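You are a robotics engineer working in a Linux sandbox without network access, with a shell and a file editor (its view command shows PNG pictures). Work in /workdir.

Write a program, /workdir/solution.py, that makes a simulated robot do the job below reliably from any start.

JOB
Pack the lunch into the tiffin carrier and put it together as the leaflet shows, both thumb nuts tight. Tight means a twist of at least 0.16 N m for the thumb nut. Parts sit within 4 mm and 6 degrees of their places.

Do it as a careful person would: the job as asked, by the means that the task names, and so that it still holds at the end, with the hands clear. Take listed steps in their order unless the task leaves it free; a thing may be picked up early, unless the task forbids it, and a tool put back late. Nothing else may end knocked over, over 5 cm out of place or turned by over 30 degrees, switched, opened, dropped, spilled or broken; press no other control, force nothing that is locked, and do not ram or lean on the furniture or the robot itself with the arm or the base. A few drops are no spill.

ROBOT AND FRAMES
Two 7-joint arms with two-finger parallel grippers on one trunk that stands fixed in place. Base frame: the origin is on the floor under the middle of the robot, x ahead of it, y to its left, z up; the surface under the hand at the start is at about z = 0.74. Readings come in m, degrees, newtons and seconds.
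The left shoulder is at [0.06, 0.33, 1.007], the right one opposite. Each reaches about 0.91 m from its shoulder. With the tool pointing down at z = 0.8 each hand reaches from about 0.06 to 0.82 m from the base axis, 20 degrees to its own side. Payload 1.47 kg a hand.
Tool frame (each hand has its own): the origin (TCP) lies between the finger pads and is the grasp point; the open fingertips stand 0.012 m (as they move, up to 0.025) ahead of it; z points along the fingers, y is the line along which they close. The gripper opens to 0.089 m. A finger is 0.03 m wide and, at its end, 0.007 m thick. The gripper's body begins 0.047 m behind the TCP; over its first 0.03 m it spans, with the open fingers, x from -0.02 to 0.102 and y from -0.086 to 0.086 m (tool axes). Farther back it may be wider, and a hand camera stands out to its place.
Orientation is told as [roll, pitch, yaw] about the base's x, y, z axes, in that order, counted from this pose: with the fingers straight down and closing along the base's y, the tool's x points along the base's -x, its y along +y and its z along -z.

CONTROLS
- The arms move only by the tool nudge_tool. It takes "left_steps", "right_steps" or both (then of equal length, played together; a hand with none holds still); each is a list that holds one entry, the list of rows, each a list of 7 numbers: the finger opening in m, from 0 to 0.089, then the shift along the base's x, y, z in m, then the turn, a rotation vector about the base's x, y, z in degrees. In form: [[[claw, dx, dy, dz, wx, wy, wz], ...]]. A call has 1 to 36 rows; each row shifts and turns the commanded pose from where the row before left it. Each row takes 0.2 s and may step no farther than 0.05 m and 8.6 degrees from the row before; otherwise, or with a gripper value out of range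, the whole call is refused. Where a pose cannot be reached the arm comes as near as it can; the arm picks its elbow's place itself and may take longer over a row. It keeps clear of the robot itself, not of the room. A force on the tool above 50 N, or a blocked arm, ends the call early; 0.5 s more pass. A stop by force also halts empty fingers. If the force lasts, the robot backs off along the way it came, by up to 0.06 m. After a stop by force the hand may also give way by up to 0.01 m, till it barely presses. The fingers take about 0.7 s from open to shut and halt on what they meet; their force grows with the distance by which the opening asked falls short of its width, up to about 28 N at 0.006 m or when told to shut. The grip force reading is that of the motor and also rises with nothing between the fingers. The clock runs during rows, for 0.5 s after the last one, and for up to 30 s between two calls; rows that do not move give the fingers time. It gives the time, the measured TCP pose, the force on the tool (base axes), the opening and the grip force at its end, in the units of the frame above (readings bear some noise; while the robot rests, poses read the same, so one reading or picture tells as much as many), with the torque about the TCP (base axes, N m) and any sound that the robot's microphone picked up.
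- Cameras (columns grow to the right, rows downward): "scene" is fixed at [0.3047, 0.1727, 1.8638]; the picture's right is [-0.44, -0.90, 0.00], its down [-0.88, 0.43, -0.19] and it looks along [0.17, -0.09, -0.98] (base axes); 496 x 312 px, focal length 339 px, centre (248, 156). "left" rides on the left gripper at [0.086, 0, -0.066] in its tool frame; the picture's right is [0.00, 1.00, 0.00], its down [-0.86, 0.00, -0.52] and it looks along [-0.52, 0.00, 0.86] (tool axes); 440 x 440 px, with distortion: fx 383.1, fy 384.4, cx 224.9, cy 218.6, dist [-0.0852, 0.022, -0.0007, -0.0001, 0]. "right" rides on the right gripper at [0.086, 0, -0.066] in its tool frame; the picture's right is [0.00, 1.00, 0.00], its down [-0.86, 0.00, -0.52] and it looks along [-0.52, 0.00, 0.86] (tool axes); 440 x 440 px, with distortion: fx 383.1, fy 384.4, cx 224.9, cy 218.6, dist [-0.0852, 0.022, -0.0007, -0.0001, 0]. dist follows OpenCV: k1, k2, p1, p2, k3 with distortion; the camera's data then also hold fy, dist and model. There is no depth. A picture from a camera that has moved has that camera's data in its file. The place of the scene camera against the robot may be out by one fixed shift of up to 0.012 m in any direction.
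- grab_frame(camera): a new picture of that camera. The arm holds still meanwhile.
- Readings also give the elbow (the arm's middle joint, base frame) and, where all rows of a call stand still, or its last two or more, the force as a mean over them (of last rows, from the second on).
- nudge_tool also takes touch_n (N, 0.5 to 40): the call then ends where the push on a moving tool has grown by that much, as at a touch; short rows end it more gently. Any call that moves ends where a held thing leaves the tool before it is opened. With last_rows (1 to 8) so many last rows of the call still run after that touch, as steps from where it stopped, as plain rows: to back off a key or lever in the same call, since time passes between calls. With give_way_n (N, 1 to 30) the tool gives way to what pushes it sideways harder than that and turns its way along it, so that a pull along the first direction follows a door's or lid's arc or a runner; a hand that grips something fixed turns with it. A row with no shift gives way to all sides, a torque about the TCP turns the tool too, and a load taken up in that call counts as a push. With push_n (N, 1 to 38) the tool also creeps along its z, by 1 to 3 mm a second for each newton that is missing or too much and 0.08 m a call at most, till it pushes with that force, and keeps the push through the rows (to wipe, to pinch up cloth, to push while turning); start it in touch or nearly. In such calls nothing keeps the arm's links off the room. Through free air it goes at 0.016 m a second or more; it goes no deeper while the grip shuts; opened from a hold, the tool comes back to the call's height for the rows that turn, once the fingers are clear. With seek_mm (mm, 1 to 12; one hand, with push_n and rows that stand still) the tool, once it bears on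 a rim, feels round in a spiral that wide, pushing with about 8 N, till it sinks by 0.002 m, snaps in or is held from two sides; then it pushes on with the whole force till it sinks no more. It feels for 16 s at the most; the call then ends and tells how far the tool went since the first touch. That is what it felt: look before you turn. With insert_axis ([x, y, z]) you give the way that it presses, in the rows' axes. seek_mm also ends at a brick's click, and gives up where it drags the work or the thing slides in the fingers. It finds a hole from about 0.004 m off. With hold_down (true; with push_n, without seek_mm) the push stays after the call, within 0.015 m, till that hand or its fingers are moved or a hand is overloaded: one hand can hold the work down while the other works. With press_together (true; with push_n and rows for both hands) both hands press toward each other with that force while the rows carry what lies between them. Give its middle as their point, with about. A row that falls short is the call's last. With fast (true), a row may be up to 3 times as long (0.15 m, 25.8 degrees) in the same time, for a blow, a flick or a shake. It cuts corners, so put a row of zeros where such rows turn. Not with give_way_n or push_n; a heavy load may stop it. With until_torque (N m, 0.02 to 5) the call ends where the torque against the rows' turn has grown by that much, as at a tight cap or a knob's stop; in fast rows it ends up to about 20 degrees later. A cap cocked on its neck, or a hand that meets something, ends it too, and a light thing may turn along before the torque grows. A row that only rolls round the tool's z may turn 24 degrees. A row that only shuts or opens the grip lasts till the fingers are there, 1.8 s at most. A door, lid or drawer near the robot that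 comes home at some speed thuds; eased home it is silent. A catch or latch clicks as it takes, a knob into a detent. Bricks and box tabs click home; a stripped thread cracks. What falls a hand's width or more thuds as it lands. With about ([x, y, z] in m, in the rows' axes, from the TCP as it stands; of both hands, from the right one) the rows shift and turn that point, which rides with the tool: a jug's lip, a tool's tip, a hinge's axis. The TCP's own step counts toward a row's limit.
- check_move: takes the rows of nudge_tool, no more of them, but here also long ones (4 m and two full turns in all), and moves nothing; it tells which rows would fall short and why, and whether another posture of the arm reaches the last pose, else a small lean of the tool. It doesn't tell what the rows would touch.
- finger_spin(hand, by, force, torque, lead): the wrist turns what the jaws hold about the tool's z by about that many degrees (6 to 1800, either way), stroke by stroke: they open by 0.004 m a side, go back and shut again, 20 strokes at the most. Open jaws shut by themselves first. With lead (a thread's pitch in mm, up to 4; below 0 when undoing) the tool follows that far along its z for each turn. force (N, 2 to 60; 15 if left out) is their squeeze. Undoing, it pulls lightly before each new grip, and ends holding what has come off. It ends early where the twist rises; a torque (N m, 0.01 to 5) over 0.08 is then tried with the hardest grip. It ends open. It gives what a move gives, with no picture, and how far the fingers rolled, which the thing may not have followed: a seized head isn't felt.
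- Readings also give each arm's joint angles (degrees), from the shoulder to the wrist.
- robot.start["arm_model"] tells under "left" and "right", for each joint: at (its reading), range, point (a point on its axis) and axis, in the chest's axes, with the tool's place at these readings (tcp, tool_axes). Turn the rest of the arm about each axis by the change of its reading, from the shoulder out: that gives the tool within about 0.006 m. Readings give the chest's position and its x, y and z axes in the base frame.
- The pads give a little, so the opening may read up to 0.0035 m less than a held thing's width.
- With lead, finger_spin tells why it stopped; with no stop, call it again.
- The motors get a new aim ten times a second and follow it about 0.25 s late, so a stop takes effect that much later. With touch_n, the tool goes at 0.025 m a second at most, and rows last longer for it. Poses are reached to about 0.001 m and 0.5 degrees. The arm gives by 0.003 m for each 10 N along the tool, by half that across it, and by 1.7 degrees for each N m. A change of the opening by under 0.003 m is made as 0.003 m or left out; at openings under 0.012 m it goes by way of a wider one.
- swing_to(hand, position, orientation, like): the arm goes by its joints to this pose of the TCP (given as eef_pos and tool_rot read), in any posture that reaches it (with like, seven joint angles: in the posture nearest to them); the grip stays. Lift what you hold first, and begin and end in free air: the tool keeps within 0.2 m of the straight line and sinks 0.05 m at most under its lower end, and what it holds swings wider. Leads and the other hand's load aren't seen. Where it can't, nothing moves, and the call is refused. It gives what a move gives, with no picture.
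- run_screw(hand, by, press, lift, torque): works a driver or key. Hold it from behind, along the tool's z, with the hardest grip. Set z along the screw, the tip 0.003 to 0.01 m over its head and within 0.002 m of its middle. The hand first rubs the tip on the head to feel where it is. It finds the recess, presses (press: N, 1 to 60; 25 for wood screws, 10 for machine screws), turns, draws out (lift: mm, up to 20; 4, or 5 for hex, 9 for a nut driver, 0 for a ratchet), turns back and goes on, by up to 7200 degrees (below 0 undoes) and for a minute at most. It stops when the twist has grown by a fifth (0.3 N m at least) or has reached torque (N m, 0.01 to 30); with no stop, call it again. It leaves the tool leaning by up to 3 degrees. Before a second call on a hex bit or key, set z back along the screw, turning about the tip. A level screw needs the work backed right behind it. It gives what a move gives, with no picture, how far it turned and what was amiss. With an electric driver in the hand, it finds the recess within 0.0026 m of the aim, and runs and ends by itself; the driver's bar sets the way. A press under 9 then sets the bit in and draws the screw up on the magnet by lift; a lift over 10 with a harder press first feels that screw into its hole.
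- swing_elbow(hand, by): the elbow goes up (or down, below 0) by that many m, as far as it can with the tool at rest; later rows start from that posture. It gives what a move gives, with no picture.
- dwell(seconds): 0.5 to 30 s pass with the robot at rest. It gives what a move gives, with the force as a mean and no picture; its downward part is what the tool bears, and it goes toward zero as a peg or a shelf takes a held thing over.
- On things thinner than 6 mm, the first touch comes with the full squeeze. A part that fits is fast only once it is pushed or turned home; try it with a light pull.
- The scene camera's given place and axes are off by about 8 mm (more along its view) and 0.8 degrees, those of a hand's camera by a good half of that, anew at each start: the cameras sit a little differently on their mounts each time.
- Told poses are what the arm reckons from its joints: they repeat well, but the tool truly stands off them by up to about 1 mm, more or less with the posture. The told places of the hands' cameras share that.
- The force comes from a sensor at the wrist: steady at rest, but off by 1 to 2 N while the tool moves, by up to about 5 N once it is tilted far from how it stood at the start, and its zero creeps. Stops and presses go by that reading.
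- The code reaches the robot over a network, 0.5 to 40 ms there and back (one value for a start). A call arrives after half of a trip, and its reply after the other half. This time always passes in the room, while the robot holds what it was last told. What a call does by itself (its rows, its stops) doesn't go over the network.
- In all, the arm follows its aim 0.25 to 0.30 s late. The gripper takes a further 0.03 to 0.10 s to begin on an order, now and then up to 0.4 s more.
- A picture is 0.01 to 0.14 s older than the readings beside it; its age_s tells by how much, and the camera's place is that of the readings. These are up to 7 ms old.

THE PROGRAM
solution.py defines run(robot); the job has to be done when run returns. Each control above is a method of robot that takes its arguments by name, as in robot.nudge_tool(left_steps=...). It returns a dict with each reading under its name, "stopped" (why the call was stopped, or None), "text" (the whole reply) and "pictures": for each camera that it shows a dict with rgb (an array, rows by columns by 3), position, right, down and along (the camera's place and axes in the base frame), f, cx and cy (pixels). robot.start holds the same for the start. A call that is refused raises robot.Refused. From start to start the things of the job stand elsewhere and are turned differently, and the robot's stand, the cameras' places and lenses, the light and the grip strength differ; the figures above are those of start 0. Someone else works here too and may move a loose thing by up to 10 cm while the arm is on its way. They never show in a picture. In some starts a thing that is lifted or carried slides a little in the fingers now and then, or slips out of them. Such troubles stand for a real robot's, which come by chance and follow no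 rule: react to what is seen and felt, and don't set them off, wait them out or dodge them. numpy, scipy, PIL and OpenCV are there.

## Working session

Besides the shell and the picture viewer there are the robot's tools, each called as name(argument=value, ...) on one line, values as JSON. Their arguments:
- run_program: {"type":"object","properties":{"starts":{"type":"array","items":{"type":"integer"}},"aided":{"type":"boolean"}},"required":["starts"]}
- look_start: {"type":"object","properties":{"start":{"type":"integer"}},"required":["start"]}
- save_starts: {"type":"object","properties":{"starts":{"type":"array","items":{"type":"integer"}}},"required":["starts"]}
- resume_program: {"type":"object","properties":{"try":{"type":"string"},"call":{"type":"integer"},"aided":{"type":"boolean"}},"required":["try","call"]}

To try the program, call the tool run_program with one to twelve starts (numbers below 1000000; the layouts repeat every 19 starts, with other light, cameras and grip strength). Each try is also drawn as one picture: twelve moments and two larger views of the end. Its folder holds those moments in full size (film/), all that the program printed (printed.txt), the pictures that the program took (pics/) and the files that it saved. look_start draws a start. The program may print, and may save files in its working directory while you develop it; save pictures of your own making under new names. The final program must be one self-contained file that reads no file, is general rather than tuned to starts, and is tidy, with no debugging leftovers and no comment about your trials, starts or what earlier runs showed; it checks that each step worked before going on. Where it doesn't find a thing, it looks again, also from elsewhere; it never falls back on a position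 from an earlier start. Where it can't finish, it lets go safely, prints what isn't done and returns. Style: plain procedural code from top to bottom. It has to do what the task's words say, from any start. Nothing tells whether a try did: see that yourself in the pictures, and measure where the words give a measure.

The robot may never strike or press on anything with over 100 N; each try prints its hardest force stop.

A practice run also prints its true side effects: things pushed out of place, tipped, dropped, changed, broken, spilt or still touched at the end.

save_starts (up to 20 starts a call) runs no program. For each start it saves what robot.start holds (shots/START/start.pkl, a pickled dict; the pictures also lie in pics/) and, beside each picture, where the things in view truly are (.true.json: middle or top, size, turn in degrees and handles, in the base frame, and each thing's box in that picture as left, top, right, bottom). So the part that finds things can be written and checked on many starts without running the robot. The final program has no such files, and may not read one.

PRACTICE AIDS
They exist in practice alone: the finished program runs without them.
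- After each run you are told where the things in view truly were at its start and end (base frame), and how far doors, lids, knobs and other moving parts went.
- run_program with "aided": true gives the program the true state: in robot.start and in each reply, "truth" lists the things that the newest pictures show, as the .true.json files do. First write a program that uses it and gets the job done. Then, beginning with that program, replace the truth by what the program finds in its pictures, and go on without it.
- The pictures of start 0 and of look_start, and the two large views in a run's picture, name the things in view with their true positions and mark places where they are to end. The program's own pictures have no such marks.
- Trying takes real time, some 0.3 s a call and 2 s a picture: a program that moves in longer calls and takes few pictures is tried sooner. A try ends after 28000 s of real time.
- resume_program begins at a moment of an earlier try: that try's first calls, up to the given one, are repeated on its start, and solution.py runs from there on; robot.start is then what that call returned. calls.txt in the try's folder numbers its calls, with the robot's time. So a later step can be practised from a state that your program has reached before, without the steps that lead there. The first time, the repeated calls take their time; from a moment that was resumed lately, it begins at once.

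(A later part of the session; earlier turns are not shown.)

```bash
cd /workdir && ls && cat lib0.py && cat geo.py
```

```text
g1.py
g2.py
geo.py
kin.py
lib0.py
mont.py
mount7.pkl
pics
runs
shots
solution.py
start0
v
vis0.py
import numpy as np, pickle, cv2
from scipy.spatial.transform import Rotation as Rot
R0 = np.diag([-1., 1., -1.])
CAM = np.array([0.086, 0, -0.066])
S = {}
def note(r):
    S['r'] = r
    return r
def pos(h): return np.array(S['r'][h + '_eef_pos'], float)
def rot(h): return Rot.from_euler('xyz', S['r'][h + '_tool_rot'], degrees=True).as_matrix() @ R0
def ori(yaw, pitch=0, roll=0):
    return Rot.from_euler('xyz', [roll, pitch, yaw], degrees=True).as_matrix() @ R0
def rows_to(p0, Ra, p1, Rb, g, step=0.04, ang=8.0):
    d = np.array(p1) - p0
    w = Rot.from_matrix(Rb @ Ra.T).as_rotvec(degrees=True)
    n = int(max(1, np.ceil(np.linalg.norm(d) / step), np.ceil(np.linalg.norm(w) / ang)))
    return [[g, *(d / n), *(w / n)] for _ in range(n)]
def nudge(h, rows, **k):
    for i in range(0, len(rows), 36):
        r = note(S['robot'].nudge_tool(**{h + '_steps': [[list(map(float, x)) for x in rows[i:i + 36]]]}, **k))
    return r
def go(h, p, R=None, g=None, step=0.04, **k):
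    if g is not None: S['g' + h] = g
    R = rot(h) if R is None else R
    r = nudge(h, rows_to(pos(h), rot(h), p, R, S.get('g' + h, 0.089), step), **k)
    e = np.linalg.norm(pos(h) - p)
    if r['stopped'] or e > 0.003: print('go', h, np.round(p, 4), 'err', round(e, 4), r['stopped'], r[h + '_joint angles'])
    return r
def snap(h, name):
    r = S['robot'].grab_frame(camera=h)
    pic = r['pictures'][h]
    pickle.dump(dict(pic=pic, r=S['r'] and {k: v for k, v in S['r'].items() if k != 'pictures'}, truth=r.get('truth')), open(name + '.pkl', 'wb'))
    cv2.imwrite(name + '.png', pic['rgb'][..., ::-1])
    return r
def look_at(h, target, dist, yaw=0, elev=90):
    """camera looks at target; elev 90 = straight down"""
    R = ori(yaw, pitch=elev - 58.9)
    along = R @ np.array([-0.516, 0, 0.857])
    return np.array(target) - along * dist - R @ CAM, R
def thing(name, truth):
    return [t for t in truth if t['name'] == name]
SH = dict(left=np.array([0.06, 0.33, 1.007]), right=np.array([0.06, -0.33, 1.007]))
SG = dict(left=-1, right=1)
def guess(h, p, R):
    z = R[:, 2]; d = np.array(p) - 0.247 * z - SH[h]
    az = np.arctan2(d[1], d[0]); out = np.array([np.cos(az), np.sin(az), 0])
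    u = out - z * (out @ z); u /= np.linalg.norm(u)
    w = d - 0.076 * u; L = np.linalg.norm(w)
    bend = np.arccos(np.clip((L * L - 0.2977 ** 2 - 0.3512 ** 2) / (2 * 0.2977 * 0.3512), -1, 1))
    q2 = np.arctan2(np.hypot(w[0], w[1]), w[2]) - np.arctan2(0.3512 * np.sin(bend), 0.2977 + 0.3512 * np.cos(bend)) - np.radians(10.16)
    q4 = bend + np.radians(22.93)
    q6 = np.arctan2(z @ out, z[2]) % (2 * np.pi) - q2 - q4
    q7 = SG[h] * np.arctan2(np.cross(u, R[:, 0]) @ z, u @ R[:, 0])
    return np.degrees([SG[h] * az, q2, 0, q4, 0, q6, q7]), L
def swing(h, p, R):
    q, L = guess(h, p, R); t = S['r']['time_s']
    e = Rot.from_matrix(R @ R0).as_euler('xyz', degrees=True)
    r = note(S['robot'].swing_to(hand=h, position=list(map(float, p)), orientation=list(map(float, e)), like=list(map(float, q))))
    print('swing', h, q.round(0), round(L, 3), '->', r[h + '_joint angles'], 'dt', round(r['time_s'] - t, 1), r['stopped'], (pos(h) - p).round(4))
    return r
def view_pose(h, target, dist, yaw=180, elev=90):
    t = np.array(target) - SH[h]; az = np.degrees(np.arctan2(t[1], t[0]))
    return look_at(h, target, dist, az + yaw, elev)
def tr(name, k=0):
    t = thing(name, S['r']['truth'])
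    return (t[k]['centre'], t[k]['yaw'], t[k]['tilt']) if t else None
def still(h, n=2, g=None):
    if g is not None: S['g' + h] = g
    return nudge(h, [[S.get('g' + h, 0.089), 0, 0, 0, 0, 0, 0]] * n)
def F(h): return S['r'][h + '_ft_force'], S['r'][h + '_moment']
import numpy as np, cv2, pickle
from scipy.spatial.transform import Rotation as Rot
from scipy.optimize import least_squares
MOUNT = dict(left=np.zeros(6), right=np.zeros(6))
def load(f, hand):
    d = pickle.load(open(f + '.pkl', 'rb')); pic = d['pic']
    return dict(hand=hand, name=f, rgb=pic['rgb'], image=cv2.GaussianBlur(pic['rgb'].astype(np.float32), (0, 0), 0.6), place=np.array(pic['position']),
                axes=Rot.from_matrix(np.array([pic['right'], pic['down'], pic['along']])).as_matrix(), lens=(pic['f'], pic['fy'], pic['cx'], pic['cy']), dist=pic['dist'], r=d['r'], truth=d['truth'])
def camera_of(view):
    fix = MOUNT[view['hand']]
    return view['place'] + fix[:3] @ view['axes'], Rot.from_rotvec(fix[3:]).as_matrix() @ view['axes']
def project(view, pts):
    eye, axes = camera_of(view)
    c = (pts - eye) @ axes.T
    x, y = c[..., 0] / c[..., 2], c[..., 1] / c[..., 2]
    k1, k2, p1, p2, k3 = view['dist']; r2 = np.minimum(x * x + y * y, 2.0)
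    f = 1 + r2 * (k1 + r2 * (k2 + r2 * k3))
    fx, fy, cx, cy = view['lens']
    return np.stack([fx * (x * f + 2 * p1 * x * y + p2 * (r2 + 2 * x * x)) + cx, fy * (y * f + p1 * (r2 + 2 * y * y) + 2 * p2 * x * y) + cy], -1)
def measure(view, P, T, span):
    uv = project(view, P); t = project(view, P + 1e-4 * T) - uv; t /= np.linalg.norm(t, axis=1)[:, None]
    n = np.c_[t[:, 1], -t[:, 0]]
    s = np.arange(-span - 1.5, span + 1.6, 0.5)
    prof = 0
    for k in (-1, 0, 1):
        q = (uv[:, None] + n[:, None] * s[:, None] + k * t[:, None]).astype(np.float32)
        prof = prof + cv2.remap(view['image'], q[..., 0], q[..., 1], cv2.INTER_CUBIC, borderMode=cv2.BORDER_REPLICATE) / 3
    g = np.linalg.norm(prof[:, 4:] - prof[:, :-4], axis=2); s = s[2:-2]
    pk = (g[:, 1:-1] >= g[:, :-2]) & (g[:, 1:-1] > g[:, 2:])
    sc = pk * g[:, 1:-1] * np.exp(-0.5 * (s[1:-1] / (0.6*span)) ** 2)
    i = sc.argmax(1) + 1; r = np.arange(len(P))
    a, b, c = g[r, i - 1], g[r, i], g[r, i + 1]
    d = s[i] + 0.25 * (a - c) / np.minimum(a - 2 * b + c, -1e-6)
    ok = (sc.max(1) > 0) & (b > 12) & (uv > 4).all(1) & (uv < 435).all(1)
    return uv + n * d[:, None], n, ok
def circle(c, r, eye, tube=0, n=90):
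    a = np.arange(n) * 2 * np.pi / n; u = np.c_[np.cos(a), np.sin(a), 0 * a]; T = np.c_[-np.sin(a), np.cos(a), 0 * a]
    P = np.array(c) + r * u
    if not tube: return P, T
    m = np.cross(T, eye - P); m /= np.linalg.norm(m, axis=1)[:, None]
    return np.r_[P + tube * m, P - tube * m], np.r_[T, T]
def fit(views, model, x, spans=(12, 8, 5, 3, 2, 1.5), cal=None):
    x = np.array(x, float); nx = len(x)
    for span in spans:
        M = [measure(v, *model(x, camera_of(v)[0]), span) for v in views]
        def res(z):
            if cal: MOUNT[cal] = z[nx:]
            return np.concatenate([(((project(v, model(z[:nx], camera_of(v)[0])[0]) - m[0]) * m[1]).sum(1))[m[2]] for v, m in zip(views, M)])
        s = least_squares(res, np.r_[x, MOUNT[cal]] if cal else x, loss='cauchy', f_scale=span / 4, x_scale=1e-3, diff_step=None)
        res(s.x); x = s.x[:nx]
    print(np.round(x * 1000, 2), 'n', len(s.fun), 'med', np.median(np.abs(s.fun)).round(3), (MOUNT[cal] * np.r_[[1000] * 3, [57.3] * 3]).round(2) if cal else '')
    return x
def draw(views, P, name, sc=2, cols=4, box=None):
    ims = []
    for v in views:
        uv = project(v, P(camera_of(v)[0])); im = v['rgb'][..., ::-1]; o = np.zeros(2)
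        if box:
            o = np.clip(np.round(uv.mean(0) - box / 2), 0, 440 - box).astype(int); im = im[o[1]:o[1] + box, o[0]:o[0] + box]
        im = cv2.resize(im, None, fx=sc, fy=sc, interpolation=cv2.INTER_CUBIC)
        for p in (uv - o + 0.5) * sc - 0.5:
            if np.abs(p).max() < 5000: cv2.circle(im, tuple(int(k) for k in np.round(p)), 1, (255, 0, 255), -1)
        ims.append(im)
    while len(ims) % cols: ims.append(ims[0] * 0)
    cv2.imwrite(name, np.vstack([np.hstack(ims[k:k + cols]) for k in range(0, len(ims), cols)]))
```

```bash
cd /workdir && cat solution.py && ls runs && cat g1.py && cat kin.py
```

```text
import numpy as np, pickle, cv2
from scipy.spatial.transform import Rotation as Rot
R0 = np.diag([-1., 1., -1.])
CAM = np.array([0.086, 0, -0.066])
S = {}
def note(r):
    S['r'] = r
    return r
def pos(h): return np.array(S['r'][h + '_eef_pos'], float)
def rot(h): return Rot.from_euler('xyz', S['r'][h + '_tool_rot'], degrees=True).as_matrix() @ R0
def ori(yaw, pitch=0, roll=0):
    return Rot.from_euler('xyz', [roll, pitch, yaw], degrees=True).as_matrix() @ R0
def rows_to(p0, Ra, p1, Rb, g, step=0.04, ang=8.0):
    d = np.array(p1) - p0
    w = Rot.from_matrix(Rb @ Ra.T).as_rotvec(degrees=True)
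    n = int(max(1, np.ceil(np.linalg.norm(d) / step), np.ceil(np.linalg.norm(w) / ang)))
    return [[g, *(d / n), *(w / n)] for _ in range(n)]
def nudge(h, rows, **k):
    for i in range(0, len(rows), 36):
        r = note(S['robot'].nudge_tool(**{h + '_steps': [[list(map(float, x)) for x in rows[i:i + 36]]]}, **k))
    return r
def go(h, p, R=None, g=None, step=0.04, **k):
    if g is not None: S['g' + h] = g
    R = rot(h) if R is None else R
    r = nudge(h, rows_to(pos(h), rot(h), p, R, S.get('g' + h, 0.089), step), **k)
    e = np.linalg.norm(pos(h) - p)
    if r['stopped'] or e > 0.003: print('go', h, np.round(p, 4), 'err', round(e, 4), r['stopped'], r[h + '_joint angles'])
    return r
def snap(h, name):
    r = S['robot'].grab_frame(camera=h)
    pic = r['pictures'][h]
    pickle.dump(dict(pic=pic, r=S['r'] and {k: v for k, v in S['r'].items() if k != 'pictures'}, truth=r.get('truth')), open(name + '.pkl', 'wb'))
    cv2.imwrite(name + '.png', pic['rgb'][..., ::-1])
    return r
def look_at(h, target, dist, yaw=0, elev=90):
    """camera looks at target; elev 90 = straight down"""
    R = ori(yaw, pitch=elev - 58.9)
    along = R @ np.array([-0.516, 0, 0.857])
    return np.array(target) - along * dist - R @ CAM, R
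def thing(name, truth):
    return [t for t in truth if t['name'] == name]
SH = dict(left=np.array([0.06, 0.33, 1.007]), right=np.array([0.06, -0.33, 1.007]))
SG = dict(left=-1, right=1)
def guess(h, p, R):
    z = R[:, 2]; d = np.array(p) - 0.247 * z - SH[h]
    az = np.arctan2(d[1], d[0]); out = np.array([np.cos(az), np.sin(az), 0])
    u = out - z * (out @ z); u /= np.linalg.norm(u)
    w = d - 0.076 * u; L = np.linalg.norm(w)
    bend = np.arccos(np.clip((L * L - 0.2977 ** 2 - 0.3512 ** 2) / (2 * 0.2977 * 0.3512), -1, 1))
    q2 = np.arctan2(np.hypot(w[0], w[1]), w[2]) - np.arctan2(0.3512 * np.sin(bend), 0.2977 + 0.3512 * np.cos(bend)) - np.radians(10.16)
    q4 = bend + np.radians(22.93)
    q6 = np.arctan2(z @ out, z[2]) % (2 * np.pi) - q2 - q4
    q7 = SG[h] * np.arctan2(np.cross(u, R[:, 0]) @ z, u @ R[:, 0])
    return np.degrees([SG[h] * az, q2, 0, q4, 0, q6, q7]), L
def swing(h, p, R):
    q, L = guess(h, p, R); t = S['r']['time_s']
    e = Rot.from_matrix(R @ R0).as_euler('xyz', degrees=True)
    r = note(S['robot'].swing_to(hand=h, position=list(map(float, p)), orientation=list(map(float, e)), like=list(map(float, q))))
    print('swing', h, q.round(0), round(L, 3), '->', r[h + '_joint angles'], 'dt', round(r['time_s'] - t, 1), r['stopped'], (pos(h) - p).round(4))
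    return r
def view_pose(h, target, dist, yaw=180, elev=90):
    t = np.array(target) - SH[h]; az = np.degrees(np.arctan2(t[1], t[0]))
    return look_at(h, target, dist, az + yaw, elev)
def tr(name, k=0):
    t = thing(name, S['r']['truth'])
    return (t[k]['centre'], t[k]['yaw'], t[k]['tilt']) if t else None
def still(h, n=2, g=None):
    if g is not None: S['g' + h] = g
    return nudge(h, [[S.get('g' + h, 0.089), 0, 0, 0, 0, 0, 0]] * n)
def F(h): return S['r'][h + '_ft_force'], S['r'][h + '_moment']
def cen(name,k=0):
    t=thing(name,S['r']['truth'])[k]; return np.array(t['centre']),t['yaw']
def ax(y): a=np.radians(y); return np.array([np.cos(a),np.sin(a),0])
def Z(z): return np.array([0,0,z])
def fine(h,p,R=None):
    go(h,p,R); still(h,1)
    e=np.array(p)-pos(h)
    if np.linalg.norm(e)>0.0004: nudge(h,[[S['g'+h],*e,0,0,0],[S['g'+h]]+[0]*6])
def rep(h,tag,*names): print(tag,pos(h),'gap',S['r'][h+'_finger_gap'],S['r'][h+'_grip_force'],F(h),[[(t['centre'],t['yaw'],t['tilt']) for t in thing(n,S['r']['truth'])] for n in names],S['r']['stopped'] and S['r']['stopped'][:70])
def tier(name,level,yaw):
    h='left'; c,y=cen(name); y=y+180*round((yaw-y)/180)
    p=c+ax(y+90)*0.0595; p[2]=0.809
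    swing(h,[p[0],p[1],1.02],ori(y)); still(h,1,0.022); go(h,p+Z(0.03)); fine(h,p); still(h,3,0); rep(h,'shut',name); snap(h,name[:4]+'_shut')
    go(h,[p[0],p[1],1.015]); still(h,1); rep(h,'up',name)
    c2,y2=cen(name); fc,fy=cen('tiffin frame')
    dy=(fy-y2+90)%180-90
    if dy>10: dy-=180
    Rz=Rot.from_euler('z',dy,degrees=True).as_matrix()
    q=fc+Rz@(pos(h)-c2); q[2]=1.015
    go(h,q,Rz@rot(h)); q[2]=0.962; fine(h,q); rep(h,'above',name,'tiffin frame'); snap(h,name[:4]+'_above')
    q[2]=0.94; r=go(h,q,step=0.002,touch_n=2.5); rep(h,'on',name,'tiffin frame')
    if r['stopped']: raise SystemExit
    q[2]=0.79+level*0.05; r=go(h,q,step=0.005,touch_n=4); rep(h,'home',name,'tiffin frame'); snap(h,name[:4]+'_home')
    still(h,3,0.018); go(h,[q[0],q[1],1.0]); rep(h,'done',name,'tiffin frame'); print(thing(name,S['r']['truth']))
def parcel(k,side):
    h='right'; c,y=cen('sticky rice parcel',k); y=y+180*round((180-y)/180)
    p=c.copy(); p[2]=0.772
    swing(h,[p[0],p[1],1.0],ori(y)); still(h,1,0.07); go(h,p+Z(0.08)); still(h,1); snap(h,f'parcel{k}_pre'); fine(h,p)
    for g in (0.058,0.055,0.052,0.049): still(h,3,g); rep(h,'shut%s'%g,'sticky rice parcel')
    go(h,[p[0],p[1],1.0]); still(h,1); rep(h,'up','sticky rice parcel'); snap(h,f'parcel{k}_up')
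    fc,fy=cen('green tier'); fy=fy+180*round((90-fy)/180)+(180 if side<0 else 0)
    u=ax(fy); q=fc+u*0.0285; q[2]=1.0
    R=Rot.from_rotvec(u*np.radians(6)).as_matrix()@ori(fy+180)
    swing(h,q,R); q=q-R[:,2]*0.018; q[2]=0.81; fine(h,q); rep(h,'low','sticky rice parcel','tiffin frame'); snap(h,f'parcel{k}_low')
    q[2]=0.77; go(h,q,step=0.002,touch_n=2.5); rep(h,'down','sticky rice parcel','tiffin frame','green tier')
    still(h,3,0.057); rep(h,'open','sticky rice parcel'); q[2]=1.0; go(h,q); rep(h,'done','sticky rice parcel','tiffin frame','green tier'); snap(h,f'parcel{k}_done')

def fine(h,p,R=None):
    go(h,p,R); still(h,1); es=[]
    for _ in range(3):
        e=np.array(p)-pos(h); es.append((e*1000).round(1))
        if np.linalg.norm(e)<0.0003: break
        nudge(h,[[S['g'+h],*e,0,0,0],[S['g'+h]]+[0]*6])
    print('fine',*es)
def dz(h,d,step=0.04,**k):
    n=int(np.ceil(abs(d)/step)); return nudge(h,[[S['g'+h],0,0,d/n,0,0,0]]*n,**k)
def see(): S['robot'].grab_frame(camera='scene'); still('right',1)
def pot(name,side):
    h='right'; c,y=cen(name); p=c+Z(0.025)
    swing(h,[p[0],p[1],1.0],ori(180)); still(h,1,0.06); go(h,p+Z(0.08)); still(h,1); snap(h,name[:3]+'_pre'); fine(h,p)
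    for g in (0.043,0.040,0.037): still(h,3,g); rep(h,'shut%s'%g,name)
    go(h,[p[0],p[1],1.0]); still(h,1); snap(h,name[:3]+'_up')
    fc,fy=cen('yellow tier'); fy=fy+180*round((90-fy)/180)+(180 if side<0 else 0)
    q=fc+ax(fy)*0.028; q[2]=1.0
    swing(h,q,ori(fy+180)); q[2]=0.86; fine(h,q)
    dz(h,-0.03,0.002,touch_n=2.5); rep(h,'down',name,'yellow tier')
    still(h,3,0.048); dz(h,0.16); rep(h,'done',name); snap(h,name[:3]+'_done')
def simple(name,up,g0,gs,zlow,travel,yaw,push=3):
    h='right'; c,y=cen(name); p=c+Z(up); y=y+180*round((yaw-y)/180)
    swing(h,[p[0],p[1],1.03],ori(y)); still(h,1,g0); go(h,p+Z(0.08)); still(h,1); snap(h,name[-4:]+'_pre'); fine(h,p)
    for g in gs: still(h,3,g); rep(h,'shut%s'%g,name)
    go(h,[p[0],p[1],1.03]); still(h,1); snap(h,name[-4:]+'_up'); rep(h,'up',name)
    fc,fy=cen('tiffin frame'); fy=fy+180*round((yaw-fy)/180)
    off=pos(h)-cen(name)[0]
    q=fc.copy(); q[2]=1.03
    go(h,q,ori(fy)); q[2]=zlow; fine(h,q);  snap(h,name[-4:]+'_low'); rep(h,'low',name)
    dz(h,-travel,0.002,touch_n=push); rep(h,'down',name,'tiffin frame')
    dz(h,-0.004,0.001,touch_n=10); rep(h,'pressed',name,'tiffin frame')
    still(h,3,g0); dz(h,0.06); rep(h,'done',name); print(thing(name,S['r']['truth'])); snap(h,name[-4:]+'_done')
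def run(robot):
    S['robot'] = robot; note(robot.start); see()
    tier('yellow tier',1,180)
    swing('left',[0.4,0.42,1.02],ori(180)); see()
    pot('dressing pot',1); see(); pot('peanut pot',-1)
    swing('right', [0.42,-0.25,1.0], ori(195)); see()
    tier('pink tier',2,90)
    swing('left',[0.4,0.42,1.02],ori(180)); see()
    simple('noodle salad helping',0.014,0.075,(0.056,0.053,0.05,0.047),0.91,0.04,270); see()
    simple('tiffin lid',0.024,0.04,(0,),0.945,0.03,270); see()
    simple('carrying handle',0.044,0.04,(0,),1.025,0.07,270)
    swing('right', [0.42,-0.25,1.0], ori(195)); see()
002_start5
003_start14
004_start7
005_start7
006_start7
007_start7
008_start7
009_start7
from geo import *
L = [load(f'runs/005_start7/cal{i}', 'left') for i in range(8)]
R = [load(f'runs/005_start7/cal{i}', 'right') for i in range(8, 16)]
rim = lambda x, e: circle(x[:3], x[3], e, x[4])
x = fit(L, lambda x, e: circle(x[:3], 0.0612, e, 0.0017), [0.355, 0.298, 0.8], (16, 12, 8, 5, 3), cal='left')
x = fit(L, rim, [*x, 0.0612, 0.0017], (4,3,2,1.5), cal='left')
for v in L: fit([v], lambda y, e: rim([*y, *x[2:]], e), x[:2], (2,1.5))
y = fit(R, lambda x, e: circle(x[:3], 0.0625, e), [0.46, -0.23, 0.758], (16, 12, 8, 5, 3), cal='right')
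y = fit(R, lambda x, e: circle(x[:3], x[3], e, x[4]) if 0 else circle(x[:3], x[3], e), [*y, 0.0625], (4,3,2,1.5), cal='right')
for v in R: fit([v], lambda z, e: circle([*z, y[2]], y[3], e), y[:2], (2,1.5))
pickle.dump(MOUNT, open('mount7.pkl', 'wb'))
for i in range(19):
    st=pickle.load(open(f'shots/{i}/start.pkl','rb'))
    o=[]
    for h in ('left','right'):
        p=st['pictures'][h]; T=Rot.from_euler('xyz',st[h+'_tool_rot'],degrees=True).as_matrix()@np.diag([-1,1,-1.])
        o+=[((np.array(p['position'])-st[h+'_eef_pos'])@T).round(4), (np.array(p['along'])@T).round(3),p['f'],p['cx']]
    if i<6: print(*o)
import numpy as np, pickle
from scipy.spatial.transform import Rotation as Rot
R0 = np.diag([-1., 1., -1.])
class Arm:
    def __init__(s, start, h):
        m = start['arm_model'][h]
        s.at = np.array(m['at']); s.rng = np.array(m['range']); s.pt = np.array(m['point']); s.ax = np.array(m['axis'])
        s.ax /= np.linalg.norm(s.ax, axis=1)[:, None]
        s.tcp = np.array(m['tcp']); s.R = np.array(m['tool_axes']).T
        s.c = np.array(start['chest position'])
    def fk(s, q):
        R = np.eye(3); t = np.zeros(3); P = []; A = []
        for i in range(7):
            P.append(R @ s.pt[i] + t); A.append(R @ s.ax[i])
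            Ri = Rot.from_rotvec(s.ax[i] * np.radians(q[i] - s.at[i])).as_matrix()
            t = t + R @ (s.pt[i] - Ri @ s.pt[i]); R = R @ Ri
        return R @ s.tcp + t + s.c, R @ s.R, np.array(P) + s.c, np.array(A)
    def ik(s, p, R, q, it=60):
        q = np.array(q, float)
        for _ in range(it):
            x, X, P, A = s.fk(q)
            e = np.r_[p - x, 0.3 * Rot.from_matrix(R @ X.T).as_rotvec()]
            if np.linalg.norm(e) < 1e-4: break
            J = np.vstack([np.cross(A, x - P).T, 0.3 * A.T])
            d = J.T @ np.linalg.solve(J @ J.T + 1e-4 * np.eye(6), e)
            d *= min(1, 0.3 / np.abs(d).max())
            q = np.clip(q + np.degrees(d), s.rng[:, 0], s.rng[:, 1])
        return q, np.linalg.norm(e)
if __name__ == '__main__':
    st = pickle.load(open('shots/14/start.pkl', 'rb'))
    for h in ('left', 'right'):
        a = Arm(st, h)
        x, X, P, A = a.fk(np.zeros(7)); print(h, x.round(4), X.round(3), P.round(4), A.round(3), sep='\n')
    a = Arm(st, 'right')
    print(a.fk([22.1, 51.9, 49.1, 20.2, -48.1, 103.9, -143.9])[0])
    for z in (0.76, 0.85, 0.95, 1.0, 1.05, 1.1, 1.15):
        ok = []
        for r in np.arange(0.4, 0.9, 0.005):
            q, e = a.ik(np.array([0.06 + r, -0.33, z]), R0, [0, 20, 0, 80, 0, 60, -170])
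            if e < 5e-4 and q[3] > 24: ok.append(r)
        print(z, max(ok))
```

```bash
cd /workdir && cp solution.py test_assembly.py && tail -20 runs/009_start7/calls.txt && tail -8 runs/009_start7/printed.txt && cat shots/7/pics/*scene*.true.json | head -c 3000; ls shots/7 shots/7/pics
```

```text
252 321.1 s nudge_tool
253 322.7 s nudge_tool
254 324.3 s nudge_tool
255 325.1 s nudge_tool
256 325.2 s grab_frame
257 327.2 s nudge_tool
258 328.0 s nudge_tool
259 328.8 s nudge_tool
260 329.8 s nudge_tool
261 330.8 s nudge_tool
262 331.8 s nudge_tool
263 331.8 s grab_frame
264 339.0 s nudge_tool
265 340.4 s nudge_tool
266 342.2 s nudge_tool
267 343.4 s nudge_tool
268 343.4 s grab_frame
269 345.6 s swing_to
270 345.6 s grab_frame
271 346.4 s nudge_tool
up [ 0.5649 -0.1297  1.0301] gap 0.0155 22.5 ([0.2, -0.8, -0.8], [0.13, 0.03, 0.0]) [[([0.565, -0.129, 0.986], 90.0, 0)]] None
fine [ 0.1 -0.1 -0.8] [-0.1 -0.3  0.8] [-0.5  0.4 -0.3]
low [0.5039 0.1112 1.0251] gap 0.0155 23.0 ([0.4, -0.5, -0.5], [0.08, 0.07, 0.0]) [[([0.504, 0.112, 0.981], 92.0, 0)]] None
down [0.5042 0.1107 0.9651] gap 0.0155 23.0 ([0.8, -0.3, 0.2], [0.03, 0.06, 0.04]) [[([0.504, 0.111, 0.921], 92.0, 0)], [([0.504, 0.111, 0.838], -88.0, 0)]] stopped in row 33 (right hand): the force on the tool changed by as mu
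pressed [0.5042 0.1108 0.9651] gap 0.0155 22.8 ([0.0, -1.9, 5.4], [-0.04, 0.16, 0.04]) [[([0.504, 0.111, 0.921], 92.0, 0)], [([0.504, 0.111, 0.838], -88.0, 0)]] None
done [0.5031 0.1107 1.0213] gap 0.0396 0.1 ([0.5, 0.0, 0.3], [0.01, 0.09, 0.0]) [[([0.504, 0.111, 0.921], 92.0, 0)]] None
[{'name': 'carrying handle', 'centre': [0.504, 0.111, 0.921], 'size': [0.172, 0.018, 0.076], 'yaw': 92.0, 'tilt': 0, 'foot_top_z': [0.883, 0.959]}]
swing right [ 13. -21.   0. 132.   0.  69.  -2.] 0.379 -> [12.8, -20.8, -0.3, 132.2, 0.0, 68.5, -2.4] dt 2.2 None [-0.0004 -0.0002  0.0003]
{"time_s": 0.0, "things": [{"name": "tiffin frame", "centre": [0.504, 0.11, 0.838], "size": [0.172, 0.124, 0.197], "yaw": -88.0, "tilt": 0, "foot_top_z": [0.74, 0.936], "box": [253, 103, 293, 153]}, {"name": "green tier", "centre": [0.351, 0.474, 0.776], "size": [0.172, 0.126, 0.052], "yaw": 180.0, "tilt": 0, "foot_top_z": [0.75, 0.802], "box": [156, 53, 199, 91]}, {"name": "yellow tier", "centre": [0.355, 0.298, 0.776], "size": [0.172, 0.126, 0.052], "yaw": 166.0, "tilt": 0, "foot_top_z": [0.75, 0.802], "box": [180, 90, 229, 128]}, {"name": "pink tier", "centre": [0.531, 0.395, 0.776], "size": [0.172, 0.126, 0.052], "yaw": 90.0, "tilt": 0, "foot_top_z": [0.75, 0.802], "box": [215, 63, 235, 82]}, {"name": "sticky rice parcel", "centre": [0.391, 0.026, 0.754], "size": [0.038, 0.052, 0.028], "yaw": 115.0, "tilt": 0, "foot_top_z": [0.74, 0.768], "box": [250, 160, 266, 178]}, {"name": "dressing pot", "centre": [0.497, -0.037, 0.765], "size": [0.042, 0.042, 0.031], "yaw": 150.0, "tilt": 0, "foot_top_z": [0.75, 0.781], "box": [289, 159, 302, 173]}, {"name": "sticky rice parcel", "centre": [0.617, -0.087, 0.754], "size": [0.038, 0.052, 0.028], "yaw": 176.0, "tilt": 0, "foot_top_z": [0.74, 0.768], "box": [323, 151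, 341, 168]}, {"name": "peanut pot", "centre": [0.618, -0.217, 0.755], "size": [0.042, 0.042, 0.031], "yaw": -71.0, "tilt": 0, "foot_top_z": [0.74, 0.771]}, {"name": "noodle salad helping", "centre": [0.42, -0.065, 0.765], "size": [0.088, 0.053, 0.03], "yaw": 90.0, "tilt": 0, "foot_top_z": [0.75, 0.78], "box": [271, 174, 291, 198]}, {"name": "tiffin lid", "centre": [0.46, -0.23, 0.764], "size": [0.125, 0.125, 0.029], "yaw": 90.0, "tilt": 0, "foot_top_z": [0.75, 0.779], "box": [301, 203, 325, 241]}, {"name": "carrying handle", "centre": [0.565, -0.13, 0.788], "size": [0.172, 0.018, 0.076], "yaw": 90.0, "tilt": 0, "foot_top_z": [0.75, 0.826], "box": [311, 154, 342, 184]}, {"name": "thumb nut", "centre": [0.634, 0.225, 0.747], "size": [0.024, 0.024, 0.014], "yaw": 141.0, "tilt": 0, "foot_top_z": [0.74, 0.754], "box": [279, 85, 286, 92]}, {"name": "thumb nut", "centre": [0.324, -0.336, 0.747], "size": [0.024, 0.024, 0.014], "yaw": 106.0, "tilt": 0, "foot_top_z": [0.74, 0.754], "box": [302, 272, 311, 281]}, {"name": "lunch board", "centre": [0.44, -0.16, 0.745], "size": [0.3, 0.3, 0.01], "yaw": -90.0, "tilt": 0, "foot_top_z": [0.74, 0.75], "box": [239, 147, 334, 275]}, {"name": "tier board", "centre": [0.431, 0.396, 0.745], "size": [0.3, 0.34, 0.01], "yaw": -90.0, "tilt": 0, "foot_top_z": [0.74, 0.75], "box": [150, 50, 253, 138]}, {"name": "tiffin leaflet", "centre": [0.792, 0.117, 0.873], "size": [0.42, 0.193, 0.265], "yaw": -82.0, "tilt": 0, "foot_top_z": [0.74, 1.005], "box": [278, 0, 429, 147]}]}shots/7:
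pics
start.pkl

shots/7/pics:
000_left.json
000_left.png
000_left.true.json
000_right.json
000_right.png
000_right.true.json
000_scene.json
000_scene.png
000_scene.true.json
```

View /workdir/runs/009_start7/film.png

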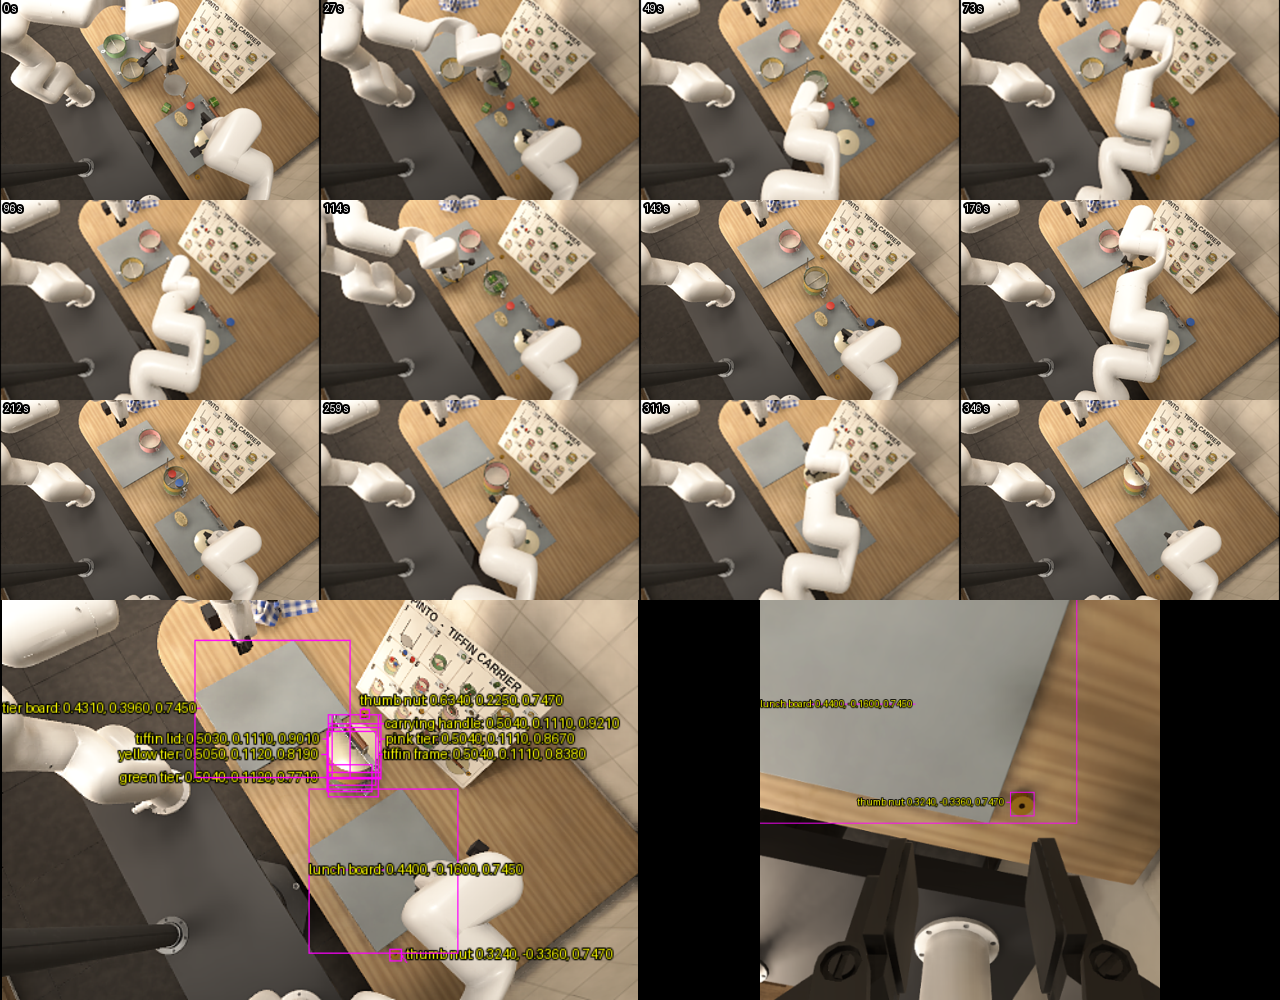

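```bash
cd /workdir && ls runs/009_start7/*.png runs/004_start7/*.png | tr '\n' ' '; cat mont.py; python mont.py v/a.png 3 1 runs/009_start7/ndle_pre.png runs/009_start7/ndle_up.png runs/009_start7/ndle_low.png runs/009_start7/ndle_done.png "runs/009_start7/ lid_low.png" runs/009_start7/pink_above.png
```

```text
runs/004_start7/film.png runs/004_start7/frame0.png runs/004_start7/frame1.png runs/004_start7/frame2.png runs/004_start7/green0.png runs/004_start7/green1.png runs/004_start7/green2.png runs/004_start7/handle0.png runs/004_start7/handle1.png runs/004_start7/lid0.png runs/004_start7/lid1.png runs/004_start7/noodle0.png runs/004_start7/noodle1.png runs/004_start7/nut0.png runs/004_start7/nut1.png runs/004_start7/p1.png runs/004_start7/p2.png runs/004_start7/p3.png runs/004_start7/p5.png runs/004_start7/p6.png runs/004_start7/p7.png runs/004_start7/pink0.png runs/004_start7/pink1.png runs/004_start7/pink2.png runs/004_start7/yellow0.png runs/004_start7/yellow1.png runs/004_start7/yellow2.png runs/009_start7/ lid_done.png runs/009_start7/ lid_low.png runs/009_start7/ lid_pre.png runs/009_start7/ lid_up.png runs/009_start7/dre_done.png runs/009_start7/dre_pre.png runs/009_start7/dre_up.png runs/009_start7/film.png runs/009_start7/ndle_done.png runs/009_start7/ndle_low.png runs/009_start7/ndle_pre.png runs/009_start7/ndle_up.png runs/009_start7/pea_done.png runs/009_start7/pea_pre.png runs/009_start7/pea_up.png runs/009_start7/ping_done.png runs/009_start7/ping_low.png runs/009_start7/ping_pre.png runs/009_start7/ping_up.png runs/009_start7/pink_above.png runs/009_start7/pink_home.png runs/009_start7/pink_shut.png runs/009_start7/yell_above.png runs/009_start7/yell_home.png runs/009_start7/yell_shut.png import sys,cv2,numpy as np
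out=sys.argv[1]; cols=int(sys.argv[2]); sc=float(sys.argv[3]); fs=sys.argv[4:]
ims=[]
for f in fs:
    im=cv2.imread(f); im=cv2.resize(im,None,fx=sc,fy=sc,interpolation=cv2.INTER_CUBIC if sc>1 else cv2.INTER_AREA)
    cv2.putText(im,f.split('/')[-1][:-4],(4,14),cv2.FONT_HERSHEY_SIMPLEX,0.5,(255,0,255),1); ims.append(im)
h=max(i.shape[0] for i in ims); w=max(i.shape[1] for i in ims)
rows=(len(ims)+cols-1)//cols
W=np.zeros((rows*h,cols*w,3),np.uint8)
for k,i in enumerate(ims): W[k//cols*h:k//cols*h+i.shape[0],k%cols*w:k%cols*w+i.shape[1]]=i
cv2.imwrite(out,W)
```

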